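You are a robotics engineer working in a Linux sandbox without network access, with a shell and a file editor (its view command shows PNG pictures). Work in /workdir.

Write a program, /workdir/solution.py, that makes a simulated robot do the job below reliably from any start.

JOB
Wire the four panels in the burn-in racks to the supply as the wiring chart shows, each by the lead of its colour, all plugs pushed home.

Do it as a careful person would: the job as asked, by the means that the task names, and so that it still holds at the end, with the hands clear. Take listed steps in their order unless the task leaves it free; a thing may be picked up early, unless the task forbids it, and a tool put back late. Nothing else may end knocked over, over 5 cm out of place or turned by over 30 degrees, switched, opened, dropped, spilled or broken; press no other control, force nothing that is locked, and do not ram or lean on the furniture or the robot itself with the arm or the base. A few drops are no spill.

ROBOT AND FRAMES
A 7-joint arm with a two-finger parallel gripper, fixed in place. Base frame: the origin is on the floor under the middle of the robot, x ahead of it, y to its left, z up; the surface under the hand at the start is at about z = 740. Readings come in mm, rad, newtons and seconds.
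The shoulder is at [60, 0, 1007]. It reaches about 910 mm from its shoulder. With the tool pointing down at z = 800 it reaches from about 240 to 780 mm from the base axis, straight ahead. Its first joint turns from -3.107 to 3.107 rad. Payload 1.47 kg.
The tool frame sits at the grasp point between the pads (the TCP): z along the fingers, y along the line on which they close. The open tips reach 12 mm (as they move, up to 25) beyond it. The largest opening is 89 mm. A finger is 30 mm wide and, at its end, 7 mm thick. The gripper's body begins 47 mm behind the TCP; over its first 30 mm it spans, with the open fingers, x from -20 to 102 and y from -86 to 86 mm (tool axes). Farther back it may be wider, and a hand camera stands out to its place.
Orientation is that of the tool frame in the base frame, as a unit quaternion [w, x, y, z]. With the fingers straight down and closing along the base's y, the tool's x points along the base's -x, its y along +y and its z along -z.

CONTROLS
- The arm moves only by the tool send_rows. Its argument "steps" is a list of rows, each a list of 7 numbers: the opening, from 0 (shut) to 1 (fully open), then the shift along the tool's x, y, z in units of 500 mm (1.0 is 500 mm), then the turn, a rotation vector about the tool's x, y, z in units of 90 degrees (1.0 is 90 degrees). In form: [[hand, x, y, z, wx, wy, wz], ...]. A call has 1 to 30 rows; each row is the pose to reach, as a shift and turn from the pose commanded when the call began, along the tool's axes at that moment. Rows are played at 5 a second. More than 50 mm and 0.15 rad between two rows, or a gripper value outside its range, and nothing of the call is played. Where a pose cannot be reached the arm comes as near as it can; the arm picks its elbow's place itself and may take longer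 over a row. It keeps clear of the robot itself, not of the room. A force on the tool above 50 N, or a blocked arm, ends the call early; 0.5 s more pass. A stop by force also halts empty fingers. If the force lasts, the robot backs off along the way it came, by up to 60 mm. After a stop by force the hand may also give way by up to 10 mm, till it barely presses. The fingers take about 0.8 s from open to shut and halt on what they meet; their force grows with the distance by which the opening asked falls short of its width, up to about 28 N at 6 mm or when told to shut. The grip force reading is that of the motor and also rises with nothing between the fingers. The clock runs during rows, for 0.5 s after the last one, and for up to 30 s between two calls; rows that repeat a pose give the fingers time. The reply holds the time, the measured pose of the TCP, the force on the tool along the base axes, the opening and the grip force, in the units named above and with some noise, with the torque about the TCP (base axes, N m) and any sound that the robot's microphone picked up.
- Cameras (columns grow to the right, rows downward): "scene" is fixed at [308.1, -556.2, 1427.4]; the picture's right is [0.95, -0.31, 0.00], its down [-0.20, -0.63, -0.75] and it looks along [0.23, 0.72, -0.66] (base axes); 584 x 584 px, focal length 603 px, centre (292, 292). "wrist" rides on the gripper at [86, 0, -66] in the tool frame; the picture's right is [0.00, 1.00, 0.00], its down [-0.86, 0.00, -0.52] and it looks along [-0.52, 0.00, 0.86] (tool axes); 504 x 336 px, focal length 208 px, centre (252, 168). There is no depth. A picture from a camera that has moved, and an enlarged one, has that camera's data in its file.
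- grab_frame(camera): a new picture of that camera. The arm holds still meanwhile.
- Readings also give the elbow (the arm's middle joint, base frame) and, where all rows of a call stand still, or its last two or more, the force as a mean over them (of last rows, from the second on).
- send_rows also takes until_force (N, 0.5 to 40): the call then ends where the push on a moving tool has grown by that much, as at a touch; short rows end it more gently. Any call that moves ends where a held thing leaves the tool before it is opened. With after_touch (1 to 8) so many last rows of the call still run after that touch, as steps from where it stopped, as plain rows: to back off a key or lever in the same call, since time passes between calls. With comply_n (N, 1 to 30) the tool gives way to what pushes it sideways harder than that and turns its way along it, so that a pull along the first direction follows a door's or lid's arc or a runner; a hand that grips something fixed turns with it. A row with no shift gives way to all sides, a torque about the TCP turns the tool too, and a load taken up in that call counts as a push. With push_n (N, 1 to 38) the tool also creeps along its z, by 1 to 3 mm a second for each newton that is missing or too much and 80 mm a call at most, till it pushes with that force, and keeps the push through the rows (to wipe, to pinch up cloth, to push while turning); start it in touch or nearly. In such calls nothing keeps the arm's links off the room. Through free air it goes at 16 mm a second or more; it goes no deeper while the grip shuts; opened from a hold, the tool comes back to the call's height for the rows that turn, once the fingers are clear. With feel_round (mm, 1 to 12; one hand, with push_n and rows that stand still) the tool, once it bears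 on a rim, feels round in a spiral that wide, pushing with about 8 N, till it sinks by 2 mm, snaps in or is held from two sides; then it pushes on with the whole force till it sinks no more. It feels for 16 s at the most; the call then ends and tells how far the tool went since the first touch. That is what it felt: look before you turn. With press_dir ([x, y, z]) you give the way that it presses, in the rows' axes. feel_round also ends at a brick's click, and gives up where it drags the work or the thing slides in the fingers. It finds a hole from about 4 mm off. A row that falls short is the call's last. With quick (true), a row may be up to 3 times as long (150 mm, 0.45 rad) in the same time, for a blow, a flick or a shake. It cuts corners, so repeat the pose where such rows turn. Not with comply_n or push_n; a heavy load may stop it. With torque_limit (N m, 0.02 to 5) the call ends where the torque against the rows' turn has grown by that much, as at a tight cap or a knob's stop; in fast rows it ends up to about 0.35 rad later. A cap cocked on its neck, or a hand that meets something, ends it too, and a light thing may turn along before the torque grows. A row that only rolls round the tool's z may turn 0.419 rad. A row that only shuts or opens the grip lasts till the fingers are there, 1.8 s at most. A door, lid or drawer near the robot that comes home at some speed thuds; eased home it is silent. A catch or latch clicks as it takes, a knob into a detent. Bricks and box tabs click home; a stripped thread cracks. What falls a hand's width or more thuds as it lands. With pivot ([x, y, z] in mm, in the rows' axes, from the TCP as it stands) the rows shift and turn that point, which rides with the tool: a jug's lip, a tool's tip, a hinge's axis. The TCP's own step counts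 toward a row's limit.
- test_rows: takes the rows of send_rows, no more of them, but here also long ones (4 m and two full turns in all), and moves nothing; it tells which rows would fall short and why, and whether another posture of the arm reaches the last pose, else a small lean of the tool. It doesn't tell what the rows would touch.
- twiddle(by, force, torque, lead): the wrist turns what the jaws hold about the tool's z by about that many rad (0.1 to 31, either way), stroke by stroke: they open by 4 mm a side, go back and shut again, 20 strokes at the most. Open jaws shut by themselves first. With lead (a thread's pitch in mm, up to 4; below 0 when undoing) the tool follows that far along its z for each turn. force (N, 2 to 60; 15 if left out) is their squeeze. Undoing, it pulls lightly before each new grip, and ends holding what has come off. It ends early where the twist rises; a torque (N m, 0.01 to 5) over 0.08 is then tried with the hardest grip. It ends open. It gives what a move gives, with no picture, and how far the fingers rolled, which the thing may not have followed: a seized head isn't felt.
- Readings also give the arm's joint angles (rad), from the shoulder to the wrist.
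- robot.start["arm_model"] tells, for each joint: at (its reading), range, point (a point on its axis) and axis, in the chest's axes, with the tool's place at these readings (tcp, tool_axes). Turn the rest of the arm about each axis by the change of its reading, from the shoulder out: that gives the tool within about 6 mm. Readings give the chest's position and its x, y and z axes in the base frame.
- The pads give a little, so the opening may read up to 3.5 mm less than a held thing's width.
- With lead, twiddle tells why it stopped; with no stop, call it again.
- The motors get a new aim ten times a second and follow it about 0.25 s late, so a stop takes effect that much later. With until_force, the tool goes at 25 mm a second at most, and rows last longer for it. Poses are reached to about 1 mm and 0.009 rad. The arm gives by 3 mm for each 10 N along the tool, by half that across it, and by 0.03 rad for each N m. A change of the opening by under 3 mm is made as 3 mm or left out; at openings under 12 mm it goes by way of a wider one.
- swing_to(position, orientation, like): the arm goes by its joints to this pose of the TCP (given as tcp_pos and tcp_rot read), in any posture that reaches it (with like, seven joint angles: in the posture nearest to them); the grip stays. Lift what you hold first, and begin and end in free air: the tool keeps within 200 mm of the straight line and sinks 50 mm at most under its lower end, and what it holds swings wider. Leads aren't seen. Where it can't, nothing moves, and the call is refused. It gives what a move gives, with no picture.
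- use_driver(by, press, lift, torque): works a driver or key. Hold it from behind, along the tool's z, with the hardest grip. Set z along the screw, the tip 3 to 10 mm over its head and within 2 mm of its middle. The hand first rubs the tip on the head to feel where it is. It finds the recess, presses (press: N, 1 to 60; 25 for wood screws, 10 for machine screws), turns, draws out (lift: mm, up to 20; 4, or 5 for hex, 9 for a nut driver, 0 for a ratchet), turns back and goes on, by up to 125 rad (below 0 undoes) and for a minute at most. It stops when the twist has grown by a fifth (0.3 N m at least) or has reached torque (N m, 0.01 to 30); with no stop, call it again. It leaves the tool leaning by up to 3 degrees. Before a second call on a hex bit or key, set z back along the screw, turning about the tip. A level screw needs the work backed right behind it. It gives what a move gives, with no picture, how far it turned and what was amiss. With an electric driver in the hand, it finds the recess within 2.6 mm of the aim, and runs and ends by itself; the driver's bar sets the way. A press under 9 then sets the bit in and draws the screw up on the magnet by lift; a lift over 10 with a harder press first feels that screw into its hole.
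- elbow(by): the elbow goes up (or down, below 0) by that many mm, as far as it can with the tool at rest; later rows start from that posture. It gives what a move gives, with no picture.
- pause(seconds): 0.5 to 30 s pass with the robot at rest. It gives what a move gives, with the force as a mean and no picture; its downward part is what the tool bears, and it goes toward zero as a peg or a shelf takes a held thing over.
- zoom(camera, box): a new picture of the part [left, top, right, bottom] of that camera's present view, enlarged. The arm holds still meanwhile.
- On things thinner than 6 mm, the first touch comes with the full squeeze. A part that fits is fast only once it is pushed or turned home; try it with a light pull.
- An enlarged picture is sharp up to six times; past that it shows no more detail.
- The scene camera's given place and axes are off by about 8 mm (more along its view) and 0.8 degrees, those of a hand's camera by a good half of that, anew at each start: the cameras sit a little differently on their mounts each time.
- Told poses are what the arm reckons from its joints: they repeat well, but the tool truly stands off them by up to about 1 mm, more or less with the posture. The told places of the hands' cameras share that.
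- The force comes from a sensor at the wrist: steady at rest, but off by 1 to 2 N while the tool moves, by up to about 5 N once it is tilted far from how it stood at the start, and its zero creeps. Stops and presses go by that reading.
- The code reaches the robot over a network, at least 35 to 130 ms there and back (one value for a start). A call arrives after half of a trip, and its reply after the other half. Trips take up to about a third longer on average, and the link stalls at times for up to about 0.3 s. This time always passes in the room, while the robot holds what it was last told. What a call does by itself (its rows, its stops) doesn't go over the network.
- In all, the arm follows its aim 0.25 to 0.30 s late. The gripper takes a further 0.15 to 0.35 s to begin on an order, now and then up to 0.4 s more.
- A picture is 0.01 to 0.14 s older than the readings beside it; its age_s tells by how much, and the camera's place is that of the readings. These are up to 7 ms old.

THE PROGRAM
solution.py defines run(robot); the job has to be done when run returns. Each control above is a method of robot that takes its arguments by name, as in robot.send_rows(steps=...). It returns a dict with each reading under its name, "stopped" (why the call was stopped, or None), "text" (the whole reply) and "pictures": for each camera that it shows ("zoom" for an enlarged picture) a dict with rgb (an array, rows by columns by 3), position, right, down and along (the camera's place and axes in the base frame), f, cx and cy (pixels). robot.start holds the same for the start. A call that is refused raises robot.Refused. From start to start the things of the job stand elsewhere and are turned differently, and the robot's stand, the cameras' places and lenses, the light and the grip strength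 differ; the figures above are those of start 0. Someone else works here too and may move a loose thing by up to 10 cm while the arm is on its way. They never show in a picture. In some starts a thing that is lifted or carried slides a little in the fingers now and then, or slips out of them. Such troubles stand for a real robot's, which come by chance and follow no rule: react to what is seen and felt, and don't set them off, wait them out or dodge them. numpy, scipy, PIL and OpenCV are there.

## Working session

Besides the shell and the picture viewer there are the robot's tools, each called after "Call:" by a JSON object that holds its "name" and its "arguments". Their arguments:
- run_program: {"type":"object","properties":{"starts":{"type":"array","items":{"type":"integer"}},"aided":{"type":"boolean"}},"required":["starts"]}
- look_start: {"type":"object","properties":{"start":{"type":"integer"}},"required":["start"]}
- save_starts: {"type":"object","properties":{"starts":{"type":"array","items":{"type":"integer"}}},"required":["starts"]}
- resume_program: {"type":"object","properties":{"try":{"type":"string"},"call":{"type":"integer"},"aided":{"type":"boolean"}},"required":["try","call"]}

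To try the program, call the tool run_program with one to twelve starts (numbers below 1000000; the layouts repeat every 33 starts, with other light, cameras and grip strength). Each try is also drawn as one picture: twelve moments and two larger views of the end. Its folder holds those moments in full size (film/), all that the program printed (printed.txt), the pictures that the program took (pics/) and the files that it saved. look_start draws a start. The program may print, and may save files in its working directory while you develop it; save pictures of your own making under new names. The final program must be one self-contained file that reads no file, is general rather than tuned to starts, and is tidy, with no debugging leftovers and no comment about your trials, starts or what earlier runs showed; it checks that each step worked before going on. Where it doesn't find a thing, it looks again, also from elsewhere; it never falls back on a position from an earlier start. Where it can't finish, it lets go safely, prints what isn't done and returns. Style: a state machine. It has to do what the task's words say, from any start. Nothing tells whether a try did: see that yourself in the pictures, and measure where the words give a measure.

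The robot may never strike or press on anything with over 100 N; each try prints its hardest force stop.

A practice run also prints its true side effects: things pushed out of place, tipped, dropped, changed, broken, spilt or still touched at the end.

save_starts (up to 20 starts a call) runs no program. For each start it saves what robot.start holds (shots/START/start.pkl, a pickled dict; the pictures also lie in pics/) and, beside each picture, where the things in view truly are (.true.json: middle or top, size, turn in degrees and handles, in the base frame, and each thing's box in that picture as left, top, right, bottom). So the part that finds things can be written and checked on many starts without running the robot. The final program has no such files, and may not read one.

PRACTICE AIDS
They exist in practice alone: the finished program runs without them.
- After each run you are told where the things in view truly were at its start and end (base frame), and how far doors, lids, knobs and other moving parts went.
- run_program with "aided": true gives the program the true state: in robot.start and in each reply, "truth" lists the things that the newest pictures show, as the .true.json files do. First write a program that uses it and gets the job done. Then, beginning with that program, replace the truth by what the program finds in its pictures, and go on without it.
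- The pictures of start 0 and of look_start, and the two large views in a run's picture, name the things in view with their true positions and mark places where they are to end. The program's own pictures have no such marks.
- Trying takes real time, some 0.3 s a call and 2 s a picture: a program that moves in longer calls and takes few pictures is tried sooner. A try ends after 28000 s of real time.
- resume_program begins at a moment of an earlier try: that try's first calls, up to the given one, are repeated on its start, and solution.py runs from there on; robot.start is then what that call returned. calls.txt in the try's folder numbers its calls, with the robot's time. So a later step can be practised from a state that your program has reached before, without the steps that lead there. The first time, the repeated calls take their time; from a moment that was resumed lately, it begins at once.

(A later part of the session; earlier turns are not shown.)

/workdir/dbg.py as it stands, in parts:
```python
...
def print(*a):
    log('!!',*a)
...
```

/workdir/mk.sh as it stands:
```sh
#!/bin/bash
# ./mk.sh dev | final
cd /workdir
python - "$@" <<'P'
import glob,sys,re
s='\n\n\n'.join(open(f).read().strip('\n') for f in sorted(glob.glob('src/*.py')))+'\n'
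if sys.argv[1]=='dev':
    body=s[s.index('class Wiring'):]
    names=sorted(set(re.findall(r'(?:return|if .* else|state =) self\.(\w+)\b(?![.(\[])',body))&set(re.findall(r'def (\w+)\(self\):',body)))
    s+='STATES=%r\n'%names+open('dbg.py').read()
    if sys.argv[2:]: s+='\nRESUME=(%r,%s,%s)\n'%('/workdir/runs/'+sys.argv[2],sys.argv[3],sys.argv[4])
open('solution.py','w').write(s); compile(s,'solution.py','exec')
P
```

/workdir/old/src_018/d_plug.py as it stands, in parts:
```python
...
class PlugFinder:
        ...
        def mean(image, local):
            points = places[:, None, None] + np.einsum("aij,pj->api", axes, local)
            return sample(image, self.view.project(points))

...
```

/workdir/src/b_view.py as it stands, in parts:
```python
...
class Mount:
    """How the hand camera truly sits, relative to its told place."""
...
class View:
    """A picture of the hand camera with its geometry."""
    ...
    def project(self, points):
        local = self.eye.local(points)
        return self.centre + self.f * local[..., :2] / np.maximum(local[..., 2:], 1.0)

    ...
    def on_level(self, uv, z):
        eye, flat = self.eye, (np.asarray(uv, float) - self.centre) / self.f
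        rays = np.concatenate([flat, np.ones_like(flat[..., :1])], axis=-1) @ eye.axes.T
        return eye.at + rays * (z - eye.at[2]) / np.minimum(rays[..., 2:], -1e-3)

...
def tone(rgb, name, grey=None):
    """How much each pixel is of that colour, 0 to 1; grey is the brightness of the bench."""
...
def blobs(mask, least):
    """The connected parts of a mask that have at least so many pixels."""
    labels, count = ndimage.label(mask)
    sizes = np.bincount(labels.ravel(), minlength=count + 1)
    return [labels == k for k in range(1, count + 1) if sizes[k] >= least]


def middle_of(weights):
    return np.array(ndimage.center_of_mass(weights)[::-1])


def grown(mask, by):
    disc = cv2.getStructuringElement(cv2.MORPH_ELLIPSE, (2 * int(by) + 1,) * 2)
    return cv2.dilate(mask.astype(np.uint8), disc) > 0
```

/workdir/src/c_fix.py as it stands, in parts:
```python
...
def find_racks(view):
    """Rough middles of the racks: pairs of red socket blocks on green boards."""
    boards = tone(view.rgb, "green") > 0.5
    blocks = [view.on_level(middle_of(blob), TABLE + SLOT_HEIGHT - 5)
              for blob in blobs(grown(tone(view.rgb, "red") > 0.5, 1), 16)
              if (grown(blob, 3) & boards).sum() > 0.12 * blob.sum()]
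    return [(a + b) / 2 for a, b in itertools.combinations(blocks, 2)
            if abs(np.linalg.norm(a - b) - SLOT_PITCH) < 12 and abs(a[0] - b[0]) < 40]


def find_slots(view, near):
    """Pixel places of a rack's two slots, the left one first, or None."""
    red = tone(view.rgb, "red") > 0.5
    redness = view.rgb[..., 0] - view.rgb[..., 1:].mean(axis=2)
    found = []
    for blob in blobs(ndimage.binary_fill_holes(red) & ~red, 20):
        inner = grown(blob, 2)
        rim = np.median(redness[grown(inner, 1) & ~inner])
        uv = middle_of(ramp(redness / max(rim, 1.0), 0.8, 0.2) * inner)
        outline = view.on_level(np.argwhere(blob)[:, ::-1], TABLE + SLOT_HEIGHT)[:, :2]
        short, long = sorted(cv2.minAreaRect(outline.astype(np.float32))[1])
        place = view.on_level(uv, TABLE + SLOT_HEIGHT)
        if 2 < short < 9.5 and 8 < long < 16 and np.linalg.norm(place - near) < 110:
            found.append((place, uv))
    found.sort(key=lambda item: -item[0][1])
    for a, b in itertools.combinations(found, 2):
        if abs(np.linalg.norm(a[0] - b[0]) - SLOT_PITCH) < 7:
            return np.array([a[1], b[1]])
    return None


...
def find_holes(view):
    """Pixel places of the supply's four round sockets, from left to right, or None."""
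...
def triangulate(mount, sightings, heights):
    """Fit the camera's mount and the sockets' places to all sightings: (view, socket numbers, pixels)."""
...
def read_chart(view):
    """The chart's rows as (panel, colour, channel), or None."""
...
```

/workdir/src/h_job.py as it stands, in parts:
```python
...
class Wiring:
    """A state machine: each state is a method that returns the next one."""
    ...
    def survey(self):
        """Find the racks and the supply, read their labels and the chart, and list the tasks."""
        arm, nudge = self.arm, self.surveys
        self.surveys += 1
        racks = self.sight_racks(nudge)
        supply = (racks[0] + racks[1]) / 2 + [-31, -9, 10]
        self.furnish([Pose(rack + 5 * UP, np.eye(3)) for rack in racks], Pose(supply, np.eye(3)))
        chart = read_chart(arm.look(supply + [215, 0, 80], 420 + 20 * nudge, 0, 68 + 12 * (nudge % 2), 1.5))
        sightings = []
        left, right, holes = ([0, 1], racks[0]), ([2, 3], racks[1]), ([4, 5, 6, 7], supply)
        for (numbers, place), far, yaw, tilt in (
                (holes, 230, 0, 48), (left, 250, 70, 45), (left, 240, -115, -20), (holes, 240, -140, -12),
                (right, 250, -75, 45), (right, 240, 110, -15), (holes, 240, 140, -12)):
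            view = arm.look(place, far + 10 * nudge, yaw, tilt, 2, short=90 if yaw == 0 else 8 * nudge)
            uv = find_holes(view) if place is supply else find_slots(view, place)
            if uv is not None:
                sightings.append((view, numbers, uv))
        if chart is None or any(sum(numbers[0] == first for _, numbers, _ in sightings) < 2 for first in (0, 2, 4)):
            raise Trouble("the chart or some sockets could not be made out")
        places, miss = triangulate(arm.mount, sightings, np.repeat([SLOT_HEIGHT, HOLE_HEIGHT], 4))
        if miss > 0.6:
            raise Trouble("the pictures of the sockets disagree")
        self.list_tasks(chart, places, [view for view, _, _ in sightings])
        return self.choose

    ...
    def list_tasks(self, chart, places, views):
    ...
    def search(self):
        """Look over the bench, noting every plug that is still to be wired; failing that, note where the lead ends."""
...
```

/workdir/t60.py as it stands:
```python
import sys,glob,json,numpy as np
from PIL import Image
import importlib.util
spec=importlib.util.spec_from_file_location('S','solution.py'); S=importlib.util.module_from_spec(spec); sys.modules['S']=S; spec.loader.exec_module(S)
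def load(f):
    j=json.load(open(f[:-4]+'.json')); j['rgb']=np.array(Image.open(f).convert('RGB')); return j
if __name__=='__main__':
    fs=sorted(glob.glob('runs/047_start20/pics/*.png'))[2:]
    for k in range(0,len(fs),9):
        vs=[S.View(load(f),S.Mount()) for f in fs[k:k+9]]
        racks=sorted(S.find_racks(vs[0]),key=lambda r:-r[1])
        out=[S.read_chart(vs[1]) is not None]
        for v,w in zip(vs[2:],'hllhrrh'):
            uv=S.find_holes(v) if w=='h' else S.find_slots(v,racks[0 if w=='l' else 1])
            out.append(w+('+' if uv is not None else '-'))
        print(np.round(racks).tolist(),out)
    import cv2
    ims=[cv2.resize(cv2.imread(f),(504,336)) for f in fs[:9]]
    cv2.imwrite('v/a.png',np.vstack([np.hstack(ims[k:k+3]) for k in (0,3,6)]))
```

View /workdir/v/a.png

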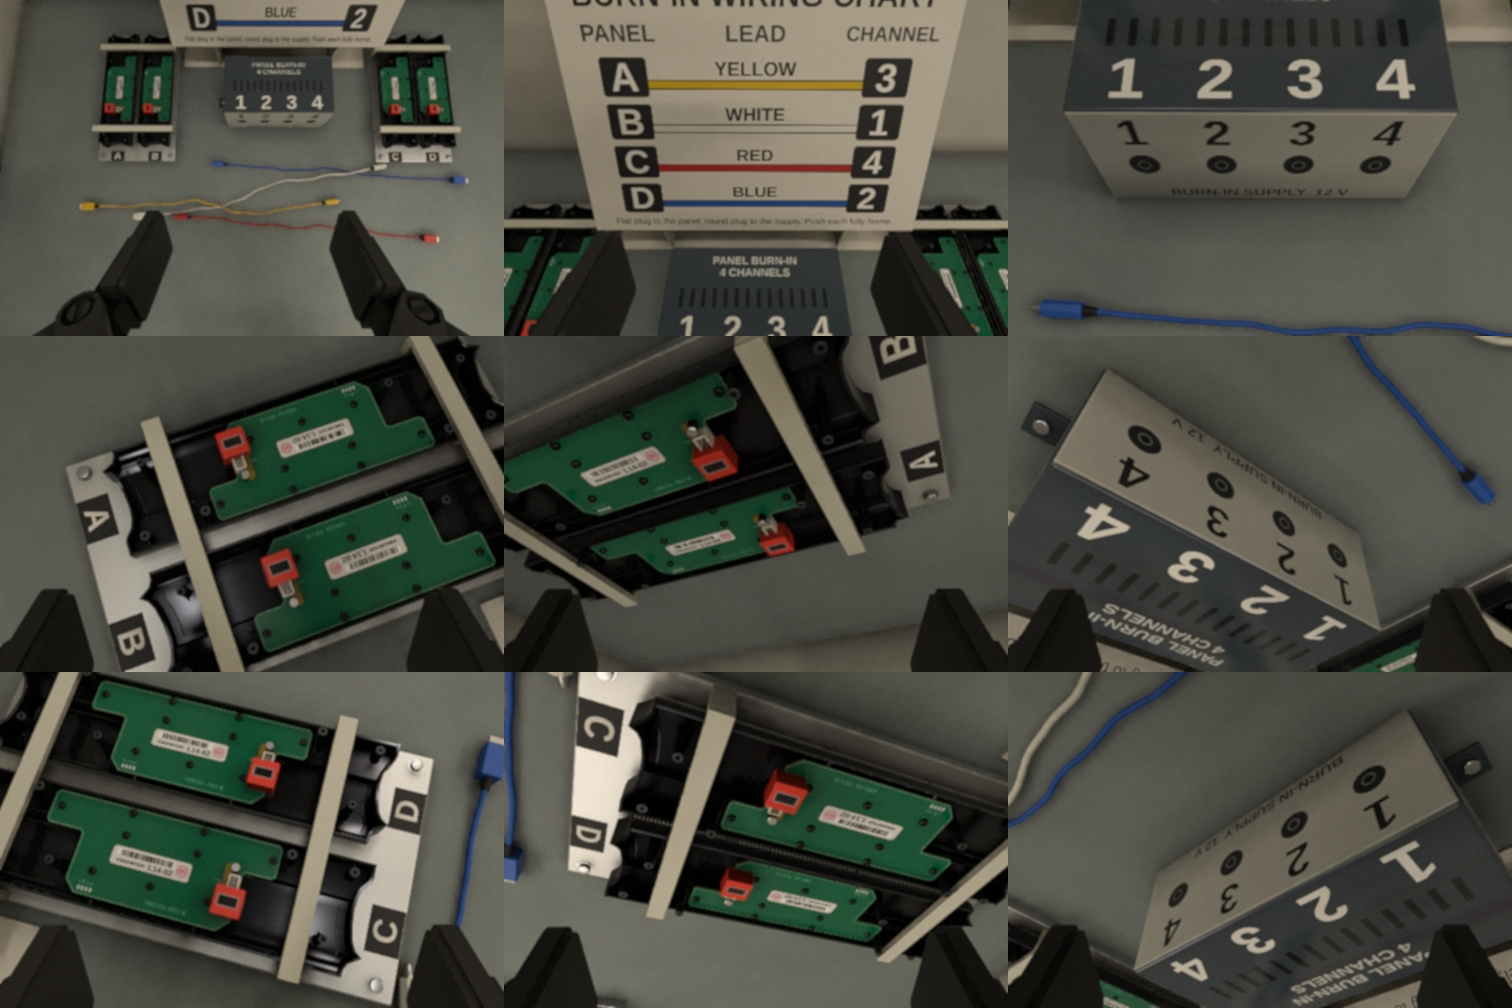

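View /workdir/runs/047_start20/pics/029_zoom.png

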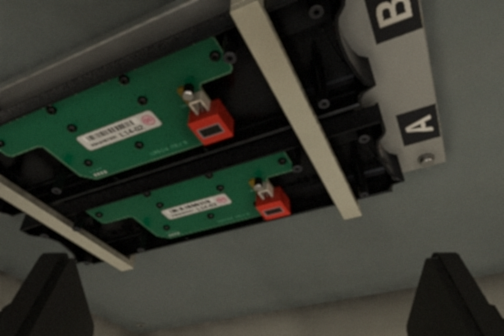

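```bash
cd /workdir && cat > t61.py <<'P'
from t60 import *
import cv2
from scipy import ndimage
ims=[]
for n in ('029','071','110','150','185','221'):
    v=S.View(load(f'runs/047_start20/pics/{n}_zoom.png'),S.Mount())
    red=S.tone(v.rgb,'red')>0.5
    for blob in S.blobs(ndimage.binary_fill_holes(red)&~red,1):
        outline=v.on_level(np.argwhere(blob)[:,::-1],S.TABLE+S.SLOT_HEIGHT)[:,:2]
        print(n,blob.sum(),np.round(sorted(cv2.minAreaRect(outline.astype(np.float32))[1]),1),np.round(outline.mean(0)))
    c=v.project(np.array([686,435,775.5])).astype(int)
    sl=np.s_[c[1]-30:c[1]+30,c[0]-30:c[0]+30]
    ims.append(np.vstack([cv2.resize(x,(240,240),interpolation=cv2.INTER_NEAREST) for x in (v.rgb[sl][...,::-1].astype(np.uint8),np.repeat(red[sl][...,None]*255,3,2).astype(np.uint8))]))
cv2.imwrite('v/a.png',np.hstack(ims))
P
python t61.py; cat dbg.py | head -80; ls runs | wc -l; du -sh runs
```

```text
029 178 [ 5.5 11.8] [686. 352.]
029 1 [0. 0.] [682. 433.]
029 1 [0. 0.] [681. 433.]
029 1 [0. 0.] [686. 433.]
029 3 [0.  1.3] [684. 433.]
029 14 [2.3 5.1] [689. 433.]
071 175 [ 5.5 11.6] [686. 352.]
071 3 [0.6 1.4] [683. 434.]
071 1 [0. 0.] [681. 434.]
071 11 [1.3 5. ] [687. 434.]
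071 1 [0. 0.] [691. 433.]
110 173 [ 5.4 11.7] [686. 352.]
110 1 [0. 0.] [681. 433.]
110 12 [1.3 5.7] [689. 433.]
110 3 [0.  1.3] [684. 434.]
150 170 [ 5.6 11.6] [686. 352.]
150 23 [1.7 9.2] [687. 433.]
185 168 [ 5.7 11.5] [686. 352.]
185 22 [1.5 9.7] [687. 434.]
221 160 [ 5.5 11.5] [686. 352.]
221 3 [0.7 1.1] [683. 433.]
221 12 [1.3 5.2] [687. 433.]
221 3 [0.6 1.3] [691. 434.]

# ======== development only
import pickle, time
np.set_printoptions(precision=1, suppress=True, linewidth=200)
LOG=[]; LINES=[]; CALLS=[]; CAP=1100
RESUME=None; HOOK=lambda W:None
class Stop(BaseException): pass
_print=print
def log(*a):
    LINES.append(' '.join(str(x) for x in a))
def print(*a):
    log('!!',*a)
class Spy:
    def __init__(s,r): s.r=r; s.start=r.start; s.Refused=r.Refused; s.n=0; s.truth={}; s.tag=''; s.last=r.start; s.npic=0
    def __getattr__(s,name):
        f=getattr(s.r,name)
        def call(**k):
            if s.n>=CAP: raise Stop()
            s.n+=1
            try: d=f(**k)
            except s.Refused as e:
                s.n-=1; CALLS.append((s.n,s.tag,name,k,None)); log('      #%d REFUSED'%s.n,name,str(e)[:40],np.array(k.get('position',[])),np.round(s.last['joint angles'],1),np.round(k.get('like',[]),1)); raise
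            CALLS.append((s.n,s.tag,name,k,{a:b for a,b in d.items() if a not in('pictures','truth')}))
            if 'tcp_pos' in d: s.last=d
            t=d.get('truth')
            if t: s.truth={x['name']:x for x in (t['things'] if isinstance(t,dict) else t)}
            for c,p in (d.get('pictures') or {}).items():
                LOG.append(dict(p,n=s.n,tag=s.tag,tcp=s.last['tcp_pos'],rot=s.last['tcp_rot'],w=s.last['gripper_width'],truth=s.truth,held=W.held and (W.held.at,W.held.axes),task=W.task and W.task.name,mount=(W.arm.mount.error.at,W.arm.mount.error.axes)))
            if d.get('heard') not in(None,'snap') or (d.get('stopped') and 'until_force' not in k and 'feel_round' not in k): log('      #%d'%s.n,'heard',d.get('heard'),(d.get('stopped') or '')[:150],d['wrist_force'])
            if name=='swing_to':
                dq=np.array(d['joint angles'])-k['like']
                if np.abs(dq).max()>0.3: log('      #%d swing dq'%s.n,dq,np.array(k['like']))
            if name in('send_rows','swing_to'):
                extra=[l for l in d['text'].split('\n') if l.split(':')[0] not in('clock','tcp_pos','tcp_rot','wrist_force','wrist_torque','gripper_width','grasp_force','joint angles','elbow','chest position','chest axes',"joints allow a turn about the tool's z of",'stops so far','mean force','heard','stopped','truth')]; extra=[e[:110] for e in extra]
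                if extra and not d['stopped']: log('      #%d'%s.n,str(extra)[:120],np.round(d['joint angles'],1))
            return d
        return call
def pdiff(a,b):
    return '%s %s'%(a.local(b.at),np.degrees(rotvec(a.axes.T@b.axes)))
_fit=fit_plug
def fit_plug(finders,shape,pose,spread):
    r=_fit(finders,shape,pose,spread)
    if W.robot.tag not in('search','locate') and list(spread)!=[3,2.5,0,0,0,8]: log('      fit#%d'%W.robot.n,shape.kind,shape.width,'%.2f %.2f'%(r.contrast,r.coloured),pdiff(pose,r.pose))
    LOG[-1].setdefault('fits',[]).append((shape.kind,shape.width,pose.at,pose.axes,r.pose.at,r.pose.axes,r.contrast,r.coloured))
    return r
SHOTS=0
def shots(s):
    s.arm.picture(); v=View(s.robot.start['pictures']['scene'],Mount()); u=np.clip(v.project(s.task.socket.at+[0,0,30]),60,524).astype(int)
    s.robot.zoom(camera='scene',box=[int(u[0])-60,int(u[1])-60,int(u[0])+60,int(u[1])+60])
def wrap(name):
    f=getattr(Wiring,name)
    def g(s):
        s.robot.tag=name; n=s.robot.n
        if name not in('choose',): log('#%d %s %s'%(n,name,s.task.name if s.task and name in('locate','search','tow','regrasp') else ''))
        try:
            r=f(s)
            if name=='release' and s.task.kind=='flat' and SHOTS: shots(s)
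        finally:
            if name=='survey' and s.tasks: log('   mount',s.arm.mount.error.at,[t.socket.at for t in s.tasks[::4]])
            if name=='locate' and s.task.plug and s.task.seen: 
                t=s.robot.truth.get('%s %s plug'%(s.task.kind,s.task.colour))
                log('   at',s.task.plug.pose.at,'yaw %.0f'%yaw_of(s.task.plug.pose.axes[:,0]),t and (t['centre'],t['yaw']),s.task.plug.shape.width,'tilt',s.task.plan and round(np.degrees(np.arccos(min(1,-s.task.plan.grip.axes[2,2])))))
            if name=='grasp': log('   width',s.arm.width)
        return r
    g.__name__=name; setattr(Wiring,name,g)
for _n in STATES: wrap(_n)
def run(robot):
    global W
    global CAP
    t=time.process_time()
    W=Wiring(Spy(robot))
    try: W.run()
    except Stop: log('!! CAP')
    except Exception:
        import traceback; log(traceback.format_exc()); _print('CRASH',traceback.format_exc()[-200:])
    finally:
        pickle.dump(LOG,open('log.pkl','wb')); pickle.dump(CALLS,open('calls.pkl','wb')); open('log.txt','w').write('\n'.join(LINES)+'\n')
    _print('done',sum(t.done for t in W.tasks),'fails',[t.failures for t in W.tasks],'calls',W.robot.n,'clock',W.robot.last['clock'],'cpu %.0f'%(time.process_time()-t))

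_pt=plan_tow
163
14G	runs
```

View /workdir/v/a.png

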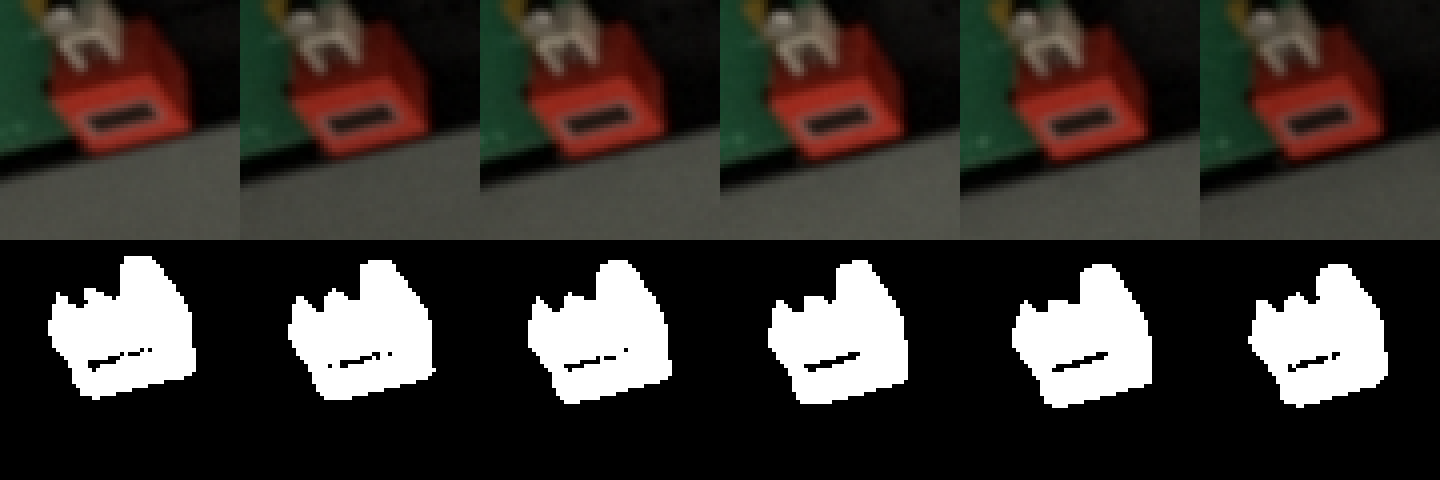

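```bash
cd /workdir && nproc && free -g | head -2 && df -h . | tail -1 && cat > corpus.py <<'P'
from t60 import *
import pickle,os,re
C={}
for d in sorted(glob.glob('runs/*_start*')):
    fs=[f for f in sorted(glob.glob(d+'/pics/*.png')) if not os.path.basename(f).startswith('000')][:9]
    if len(fs)<9 or 'wrist' not in fs[0] or any('zoom' not in f for f in fs[1:]): continue
    js=[json.load(open(f[:-4]+'.json')) for f in fs]
    if abs(js[1]['f']/js[0]['f']-1.5)>0.05 or any(abs(j['f']/js[0]['f']-2)>0.05 for j in js[2:]): continue
    C[int(re.search(r'start(\d+)',d).group(1))]=(d,[load(f) for f in fs])
print(len(C),sorted(C))
pickle.dump(C,open('survey.pkl','wb'))
import cv2
rows=[]
for s,(d,ps) in sorted(C.items()):
    rgb=ps[0]['rgb'].astype(np.float32); b=np.median(rgb[240:300,200:300].reshape(-1,3),axis=0)
    g=ps[1]['rgb'].astype(np.float32).mean(2); gr=np.hypot(cv2.Sobel(g,5,1,0),cv2.Sobel(g,5,0,1))/8
    sharp=np.percentile(gr,99.5)/(np.percentile(g,90)-np.percentile(g,3))
    p=rgb[240:300,200:300].mean(2); noise=(p-cv2.GaussianBlur(p,(0,0),2)).std()
    rows.append((s,b.mean(),b[0]/b[1],b[2]/b[1],sharp,noise))
r=np.array(rows); np.set_printoptions(precision=2,suppress=True)
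print('bright r/g b/g sharp noise'); print(np.percentile(r[:,1:],[0,5,25,50,75,95,100],axis=0)); print(r[r[:,0]==20])
P
python corpus.py
```

```text
2
               total        used        free      shared  buff/cache   available
Mem:               3           0           3           0           0           3
/dev/vda        252G   15G   67G  19% /
69 [0, 1, 2, 3, 4, 5, 6, 7, 8, 9, 10, 11, 12, 13, 14, 15, 16, 17, 18, 19, 20, 21, 22, 23, 24, 25, 36, 40, 41, 45, 46, 47, 49, 52, 66, 68, 70, 75, 77, 100, 102, 103, 104, 105, 107, 109, 113, 114, 115, 116, 117, 132, 133, 135, 136, 137, 139, 140, 143, 144, 145, 146, 147, 148, 149, 150, 151, 173, 178]
bright r/g b/g sharp noise
[[ 75.67   0.83   0.9    0.3    0.66]
 [ 83.8    0.87   0.91   0.34   0.7 ]
 [ 97.33   0.92   0.96   0.41   0.88]
 [105.67   0.93   0.98   0.45   1.34]
 [113.67   0.97   1.02   0.5    1.83]
 [127.27   1.01   1.05   0.55   2.24]
 [136.33   1.05   1.06   0.56   2.96]]
[[20.   94.33  0.99  0.9   0.3   0.87]]
```

```bash
cd /workdir && cat > t62.py <<'P'
from t60 import *
import pickle,cv2,collections,sys
C=pickle.load(open('survey.pkl','rb'))
def pert(p,c,rng):
    blur,r,b,gain,noise=c
    x=p['rgb'].astype(np.float32)
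    if blur: x=cv2.GaussianBlur(x,(0,0),blur)
    x=x*gain*np.array([r,1,b],np.float32)+noise*rng.normal(size=x.shape).astype(np.float32)
    return dict(p,rgb=np.clip(x,0,255).round().astype(np.uint8))
CONDS={'none':(0,1,1,1,0),'blur warm':(0.8,1.07,0.92,0.85,0),'blur cool':(0.8,0.92,1.07,0.85,0),'bright':(0.4,1,1,1.3,1),'dark noisy':(0.3,1,1,0.7,3)}
NOM=np.array([[686,485,775.5],[686,403,775.5],[686,-125,775.5],[686,-207,775.5],[655,202,780],[655,154,780],[655,106,780],[655,58,780]])
class R: pass
def survey(ps):
    m=S.Mount(); vs=[S.View(p,m) for p in ps]; bad=[]
    racks=sorted(S.find_racks(vs[0]),key=lambda r:-r[1])
    if len(racks)!=2: return ['racks'],None
    ch=S.read_chart(vs[1])
    if ch!=[('A','yellow','3'),('B','white','1'),('C','red','4'),('D','blue','2')]: bad.append('chart' if ch is None else 'WRONGCHART')
    sg=[]
    for k,(v,w) in enumerate(zip(vs[2:],'hllhrrh')):
        uv=S.find_holes(v) if w=='h' else S.find_slots(v,racks[0 if w=='l' else 1])
        if uv is None: bad.append(w+str(k))
        else: sg.append((v,{'h':[4,5,6,7],'l':[0,1],'r':[2,3]}[w],uv))
    if any(sum(n[0]==f for _,n,_ in sg)<2 for f in (0,2,4)): return bad+['FAIL'],None
    pl,miss=S.triangulate(m,sg,np.repeat([S.SLOT_HEIGHT,S.HOLE_HEIGHT],4))
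    if miss>0.6: bad.append('miss')
    W=S.Wiring.__new__(S.Wiring); W.arm=R()
    try:
        W.list_tasks([('A','yellow','3'),('B','white','1'),('C','red','4'),('D','blue','2')],pl,[v for v,_,_ in sg])
        for t in W.tasks:
            k='ABCD1234'.index(t.name[-1])
            if np.linalg.norm(t.socket.at-pl[k])>1: bad.append('WRONGLABEL')
    except S.Trouble: bad.append('labels')
    e=pl-NOM; e-=np.round(e.mean(0)/50)*50
    return bad,e
if __name__=='__main__':
    S.print=lambda *a:None
    np.set_printoptions(precision=2,suppress=True,linewidth=200)
    for name in sys.argv[1:] or CONDS:
        rng=np.random.default_rng(0); cnt=collections.defaultdict(list); E=[]
        for s,(d,ps) in sorted(C.items()):
            bad,e=survey([pert(p,CONDS[name],rng) for p in ps])
            for b in bad: cnt[b].append(s)
            if e is not None: E.append(e)
        E=np.array(E)
        print(name,{k:(len(v),v[:6]) for k,v in cnt.items()})
        print('   slots mean',E[:,:4].mean((0,1)),'sd',E[:,:4].std(0).mean(0),'A',E[:,0].mean(0),'D',E[:,3].mean(0),'holes mean',E[:,4:].mean((0,1)),'sd',E[:,4:].std(0).mean(0),flush=True)
P
time python t62.py
```

```text
none {'l2': (1, [20]), 'FAIL': (1, [20])}
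   slots mean [-0.56  0.42 -0.15] sd [0.88 1.   0.81] A [-0.61  0.41 -0.19] D [-0.46  0.42 -0.21] holes mean [ 0.24  0.06 -0.23] sd [0.84 0.92 0.91]
blur warm {'l2': (11, [0, 8, 18, 24, 47, 77]), 'r5': (2, [0, 146]), 'FAIL': (11, [0, 8, 18, 24, 47, 77]), 'racks': (3, [20, 135, 150])}
   slots mean [-0.59  0.4  -0.2 ] sd [0.8  0.88 0.75] A [-0.61  0.39 -0.27] D [-0.54  0.39 -0.27] holes mean [ 0.21  0.03 -0.26] sd [0.8  0.78 0.91]
blur cool {'r5': (1, [14]), 'FAIL': (1, [14])}
   slots mean [-0.49  0.41 -0.08] sd [0.86 1.   0.8 ] A [-0.51  0.37 -0.12] D [-0.38  0.44 -0.13] holes mean [ 0.24  0.05 -0.18] sd [0.82 0.93 0.91]
bright {'l2': (1, [20]), 'FAIL': (1, [20])}
   slots mean [-0.56  0.42 -0.15] sd [0.88 1.   0.8 ] A [-0.61  0.41 -0.19] D [-0.47  0.43 -0.2 ] holes mean [ 0.23  0.06 -0.22] sd [0.84 0.92 0.91]
dark noisy {'l2': (2, [109, 150]), 'FAIL': (2, [109, 150])}
   slots mean [-0.56  0.43 -0.15] sd [0.87 0.98 0.79] A [-0.62  0.42 -0.2 ] D [-0.47  0.43 -0.19] holes mean [ 0.23  0.05 -0.21] sd [0.82 0.89 0.92]
real	2m22.826s
user	2m21.571s
sys	0m9.134s
```

```bash
cd /workdir && cat > t63.py <<'P'
from t62 import *
rng=np.random.default_rng(0); ims=[]
for s in (20,135,150):
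    v=S.View(pert(C[s][1][0],CONDS['blur warm'],rng),S.Mount())
    boards=S.tone(v.rgb,'green')>0.5; red=S.tone(v.rgb,'red')>0.5
    print(s,np.round(S.find_racks(v)))
    for blob in S.blobs(S.grown(red,1),16):
        print('   ',blob.sum(),(S.grown(blob,3)&boards).sum(),np.round(v.on_level(S.middle_of(blob),770)))
    m=np.dstack([0*red,boards,red]).astype(np.uint8)*255
    ims.append(np.hstack([cv2.resize(x[:200],None,fx=1.5,fy=1.5,interpolation=cv2.INTER_NEAREST) for x in (v.rgb[...,::-1].astype(np.uint8),m)]))
cv2.imwrite('v/a.png',np.vstack(ims))
P
python t63.py
```

```text
20 []
    198 15 [683. 436. 770.]
    184 16 [682. 353. 770.]
    173 24 [ 682. -174.  770.]
    174 20 [ 682. -256.  770.]
    735 0 [449. 149. 770.]
    383 0 [ 422. -185.  770.]
135 [[ 681. -116.  770.]]
    209 23 [688. 539. 770.]
    194 22 [687. 456. 770.]
    163 36 [681. -75. 770.]
    169 44 [ 681. -157.  770.]
    340 0 [446. 428. 770.]
    786 0 [442. 110. 770.]
    108 0 [439. 297. 770.]
150 [[ 684. -155.  770.]]
    122 0 [940. 253. 770.]
    198 23 [687. 488. 770.]
    181 25 [687. 405. 770.]
    157 35 [ 684. -115.  770.]
    160 46 [ 685. -195.  770.]
    572 0 [ 519. -121.  770.]
    601 0 [463. 160. 770.]
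```

View /workdir/v/a.png

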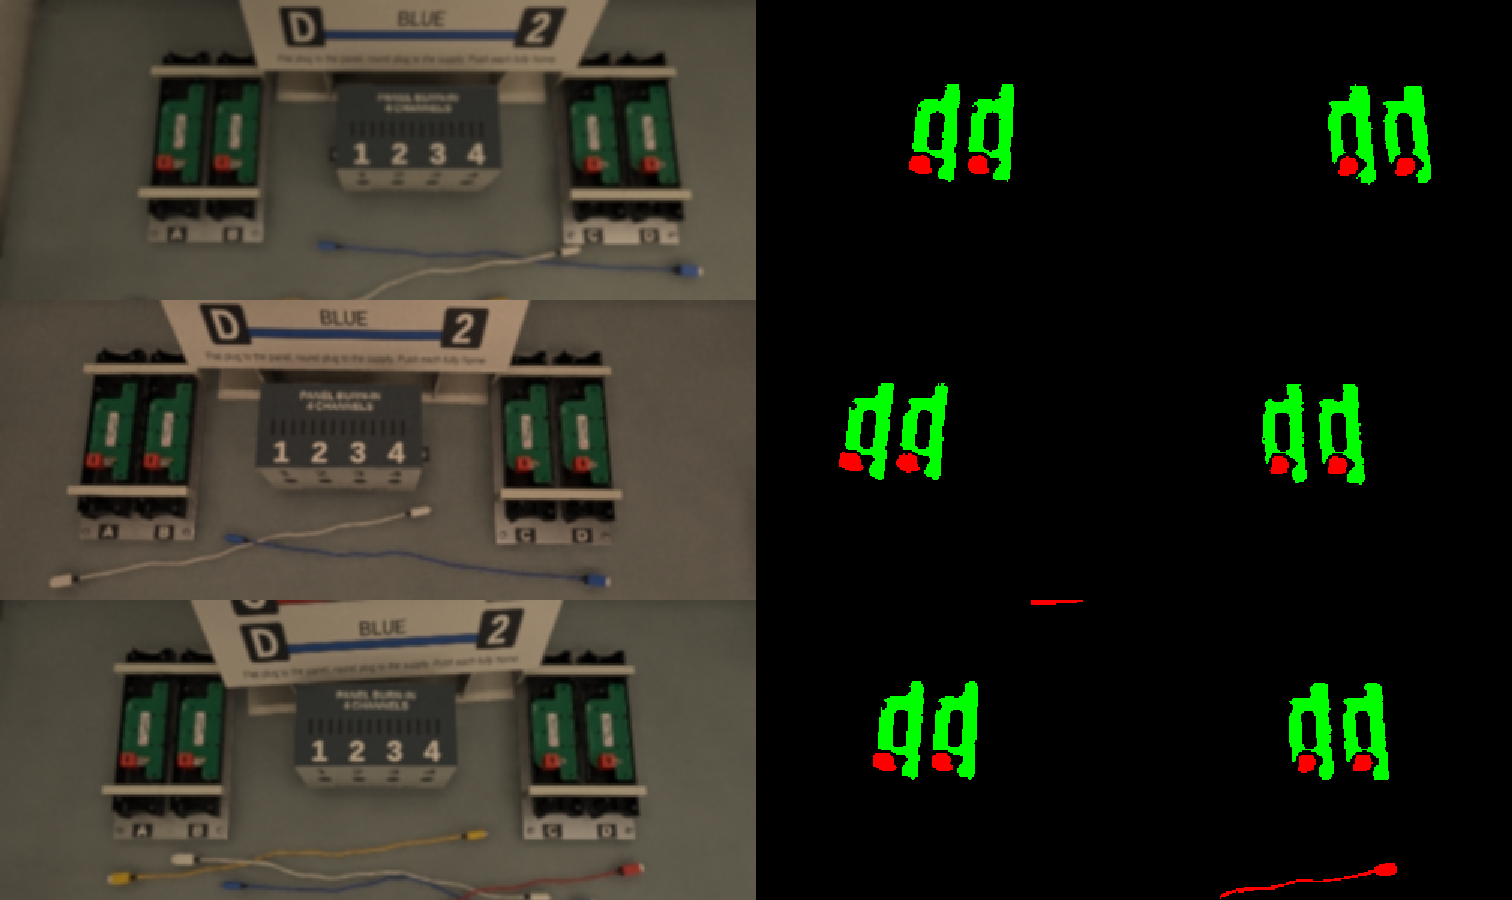

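```bash
cd /workdir && python - <<'P'
def sub(p,a,b):
    s=open(p).read(); assert s.count(a)==1,(a,s.count(a)); open(p,'w').write(s.replace(a,b))
sub('src/c_fix.py',"(grown(blob, 3) & boards).sum() > 0.12 * blob.sum()","(grown(blob, 6) & boards).sum() > 0.15 * blob.sum()")
sub('src/c_fix.py','''    red = tone(view.rgb, "red") > 0.5
    redness = view.rgb[..., 0] - view.rgb[..., 1:].mean(axis=2)
    found = []''','''    redness = view.rgb[..., 0] - view.rgb[..., 1:].mean(axis=2)
    red = (tone(view.rgb, "red") > 0.5) & (redness > 0.45 * ndimage.grey_closing(redness, size=(13, 13)))
    found = []''')
sub('src/h_job.py','''        sightings = []
        left, right, holes''','''        sightings, lean = [], 6 * (nudge % 3)
        left, right, holes''')
sub('src/h_job.py','''                (holes, 230, 0, 48), (left, 250, 70, 45), (left, 240, -115, -20), (holes, 240, -140, -12),
                (right, 250, -75, 45), (right, 240, 110, -15), (holes, 240, 140, -12)):''','''                (holes, 230, 0, 48 + lean), (left, 250, 70, 45 - lean), (left, 240, -115, lean - 20),
                (holes, 240, -140, -12), (right, 250, -75, 45 - lean), (right, 240, 110, lean - 15),
                (holes, 240, 140, -12)):''')
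P
./mk.sh final; sed -i "s/'dark noisy':(0.3,1,1,0.7,3)}/'dark noisy':(0.3,1,1,0.7,3),'worse':(1.2,1.1,0.88,0.8,1.5)}/" t62.py; (python t62.py none 'blur warm' 'blur cool' > o1.txt &  python t62.py bright 'dark noisy' worse > o2.txt; wait); cat o1.txt o2.txt
```

```text
none {}
   slots mean [-0.56  0.41 -0.15] sd [0.87 1.   0.8 ] A [-0.6   0.39 -0.19] D [-0.47  0.41 -0.2 ] holes mean [ 0.24  0.04 -0.22] sd [0.83 0.92 0.91]
blur warm {}
   slots mean [-0.56  0.41 -0.14] sd [0.87 1.   0.8 ] A [-0.61  0.39 -0.19] D [-0.48  0.42 -0.2 ] holes mean [ 0.22  0.04 -0.2 ] sd [0.83 0.92 0.91]
blur cool {'r5': (1, [14]), 'FAIL': (1, [14])}
   slots mean [-0.49  0.41 -0.08] sd [0.86 1.   0.8 ] A [-0.51  0.37 -0.12] D [-0.38  0.44 -0.13] holes mean [ 0.24  0.05 -0.18] sd [0.82 0.93 0.91]
bright {}
   slots mean [-0.56  0.41 -0.14] sd [0.87 1.   0.8 ] A [-0.6   0.39 -0.19] D [-0.47  0.42 -0.2 ] holes mean [ 0.23  0.04 -0.22] sd [0.83 0.92 0.91]
dark noisy {}
   slots mean [-0.56  0.41 -0.15] sd [0.87 1.   0.8 ] A [-0.61  0.39 -0.19] D [-0.46  0.42 -0.2 ] holes mean [ 0.24  0.04 -0.22] sd [0.83 0.92 0.91]
worse {'chart': (2, [20, 146])}
   slots mean [-0.56  0.41 -0.13] sd [0.87 1.   0.8 ] A [-0.61  0.39 -0.18] D [-0.48  0.42 -0.19] holes mean [ 0.2   0.04 -0.16] sd [0.83 0.92 0.9 ]
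```

```bash
cd /workdir && cat > t64.py <<'P'
from t62 import *
from scipy import ndimage
rng=np.random.default_rng(0); ims=[]
for c in ('none','blur cool'):
    v=S.View(pert(C[14][1][7],CONDS[c],rng),S.Mount())
    redness = v.rgb[..., 0] - v.rgb[..., 1:].mean(axis=2)
    t=S.tone(v.rgb,'red')>0.5
    red = t & (redness > 0.45 * ndimage.grey_closing(redness, size=(13, 13)))
    for blob in S.blobs(ndimage.binary_fill_holes(red)&~red,5):
        outline=v.on_level(np.argwhere(blob)[:,::-1],S.TABLE+S.SLOT_HEIGHT)[:,:2]
        print(c,blob.sum(),np.round(sorted(cv2.minAreaRect(outline.astype(np.float32))[1]),1),np.round(outline.mean(0)))
    m=np.dstack([0*red,t,red]).astype(np.uint8)*255
    ims.append(np.hstack([cv2.resize(x[80:260,180:380],None,fx=2.5,fy=2.5,interpolation=cv2.INTER_NEAREST) for x in (v.rgb[...,::-1].astype(np.uint8),m)]))
cv2.imwrite('v/a.png',np.vstack(ims))
P
python t64.py
```

```text
none 277 [ 7.1 12.8] [ 682. -122.]
none 136 [ 7.  12.7] [ 682. -203.]
blur cool 303 [ 7.6 13.2] [ 682. -122.]
```

View /workdir/v/a.png

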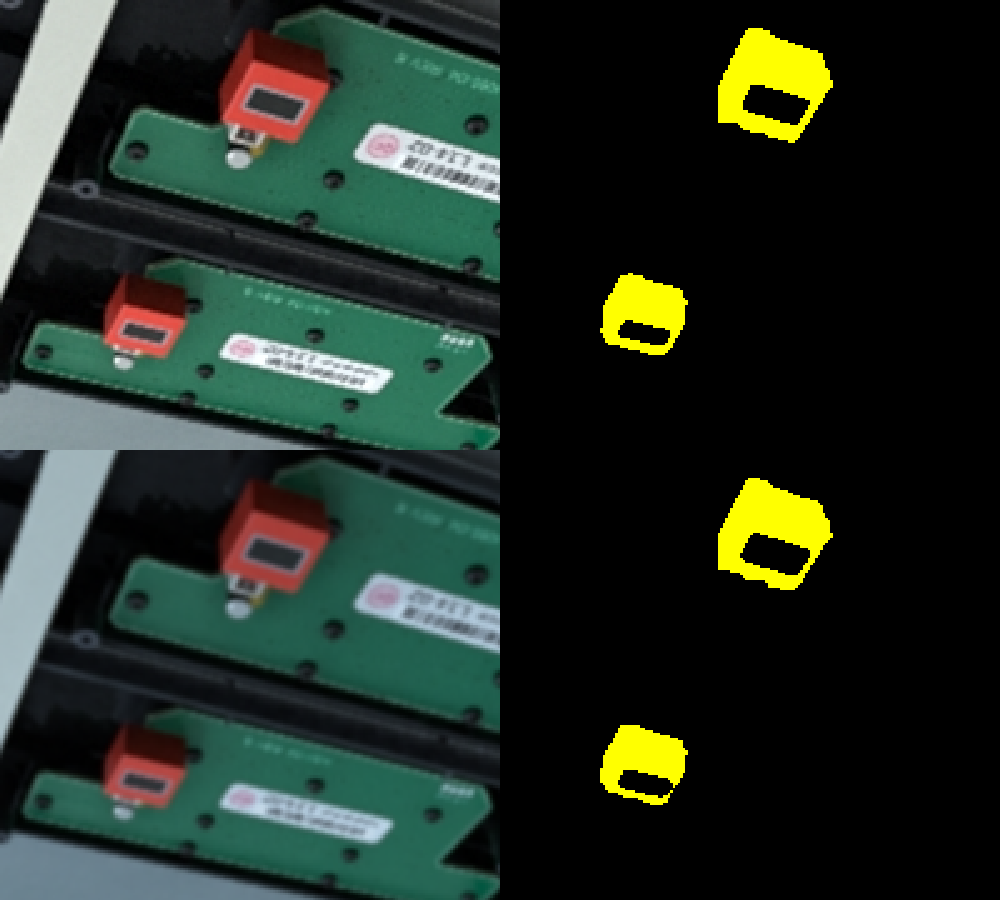

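```bash
cd /workdir && python - <<'P'
def sub(p,a,b):
    s=open(p).read(); assert s.count(a)==1,(a,s.count(a)); open(p,'w').write(s.replace(a,b))
sub('src/c_fix.py','''red = (tone(view.rgb, "red") > 0.5) & (redness''','''red = grown(tone(view.rgb, "red") > 0.5, 2) & (redness''')
P
./mk.sh final; sed -i "s/'worse':(1.2,1.1,0.88,0.8,1.5)}/'worse':(1.2,1.1,0.88,0.8,1.5),'worse cool':(1.2,0.9,1.1,1.15,1.5)}/" t62.py; (python t62.py none 'blur warm' 'blur cool' 'worse cool' > o1.txt &  python t62.py bright 'dark noisy' worse > o2.txt; wait); cat o1.txt o2.txt
```

```text
none {}
   slots mean [-0.56  0.41 -0.16] sd [0.87 1.   0.8 ] A [-0.62  0.4  -0.21] D [-0.48  0.41 -0.21] holes mean [ 0.24  0.04 -0.23] sd [0.83 0.92 0.91]
blur warm {}
   slots mean [-0.56  0.41 -0.14] sd [0.87 1.   0.8 ] A [-0.61  0.4  -0.19] D [-0.48  0.41 -0.2 ] holes mean [ 0.22  0.04 -0.2 ] sd [0.83 0.92 0.91]
blur cool {}
   slots mean [-0.55  0.41 -0.12] sd [0.87 1.   0.8 ] A [-0.59  0.38 -0.17] D [-0.46  0.43 -0.18] holes mean [ 0.22  0.04 -0.2 ] sd [0.83 0.92 0.91]
worse cool {'r5': (12, [3, 6, 13, 14, 36, 45]), 'FAIL': (12, [3, 6, 13, 14, 36, 45]), 'miss': (1, [16]), 'labels': (1, [16]), 'chart': (3, [20, 145, 146])}
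   slots mean [-0.52  0.5  -0.13] sd [1.21 1.5  2.74] A [-0.37  0.45 -0.51] D [-0.43  0.55 -0.56] holes mean [ 0.21  0.13 -0.07] sd [0.93 3.57 1.23]
bright {}
   slots mean [-0.56  0.41 -0.15] sd [0.87 1.   0.8 ] A [-0.62  0.4  -0.2 ] D [-0.48  0.41 -0.21] holes mean [ 0.23  0.04 -0.22] sd [0.83 0.92 0.91]
dark noisy {}
   slots mean [-0.56  0.41 -0.16] sd [0.87 1.   0.8 ] A [-0.62  0.4  -0.2 ] D [-0.48  0.41 -0.21] holes mean [ 0.24  0.04 -0.22] sd [0.83 0.92 0.91]
worse {'chart': (2, [20, 146])}
   slots mean [-0.56  0.41 -0.13] sd [0.87 1.   0.8 ] A [-0.61  0.39 -0.18] D [-0.48  0.42 -0.19] holes mean [ 0.2   0.04 -0.16] sd [0.83 0.92 0.9 ]
```

```bash
cd /workdir && cat > t64.py <<'P'
from t62 import *
from scipy import ndimage
rng=np.random.default_rng(0); ims=[]
for s in (3,6,14,16):
    v=S.View(pert(C[s][1][7],CONDS['worse cool'],rng),S.Mount())
    redness = v.rgb[..., 0] - v.rgb[..., 1:].mean(axis=2)
    t=S.grown(S.tone(v.rgb,'red')>0.5,2)
    red = t & (redness > 0.45 * ndimage.grey_closing(redness, size=(13, 13)))
    for blob in S.blobs(ndimage.binary_fill_holes(red)&~red,5):
        outline=v.on_level(np.argwhere(blob)[:,::-1],S.TABLE+S.SLOT_HEIGHT)[:,:2]
        print(s,blob.sum(),np.round(sorted(cv2.minAreaRect(outline.astype(np.float32))[1]),1),np.round(outline.mean(0)))
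    m=np.dstack([0*red,t,red]).astype(np.uint8)*255
    ims.append(np.vstack([cv2.resize(x[80:260,200:330],None,fx=2.5,fy=2.5,interpolation=cv2.INTER_NEAREST) for x in (v.rgb[...,::-1].astype(np.uint8),m)]))
cv2.imwrite('v/a.png',np.hstack(ims))
P
python t64.py
```

```text
3 273 [ 6.6 12. ] [681. -66.]
6 262 [ 7.1 13.1] [ 689. -131.]
6 105 [ 6.3 12.2] [ 688. -216.]
14 253 [ 6.8 12.3] [ 682. -122.]
16 214 [ 6.6 11.7] [ 683. -121.]
16 88 [ 5.5 11.2] [ 683. -199.]
```

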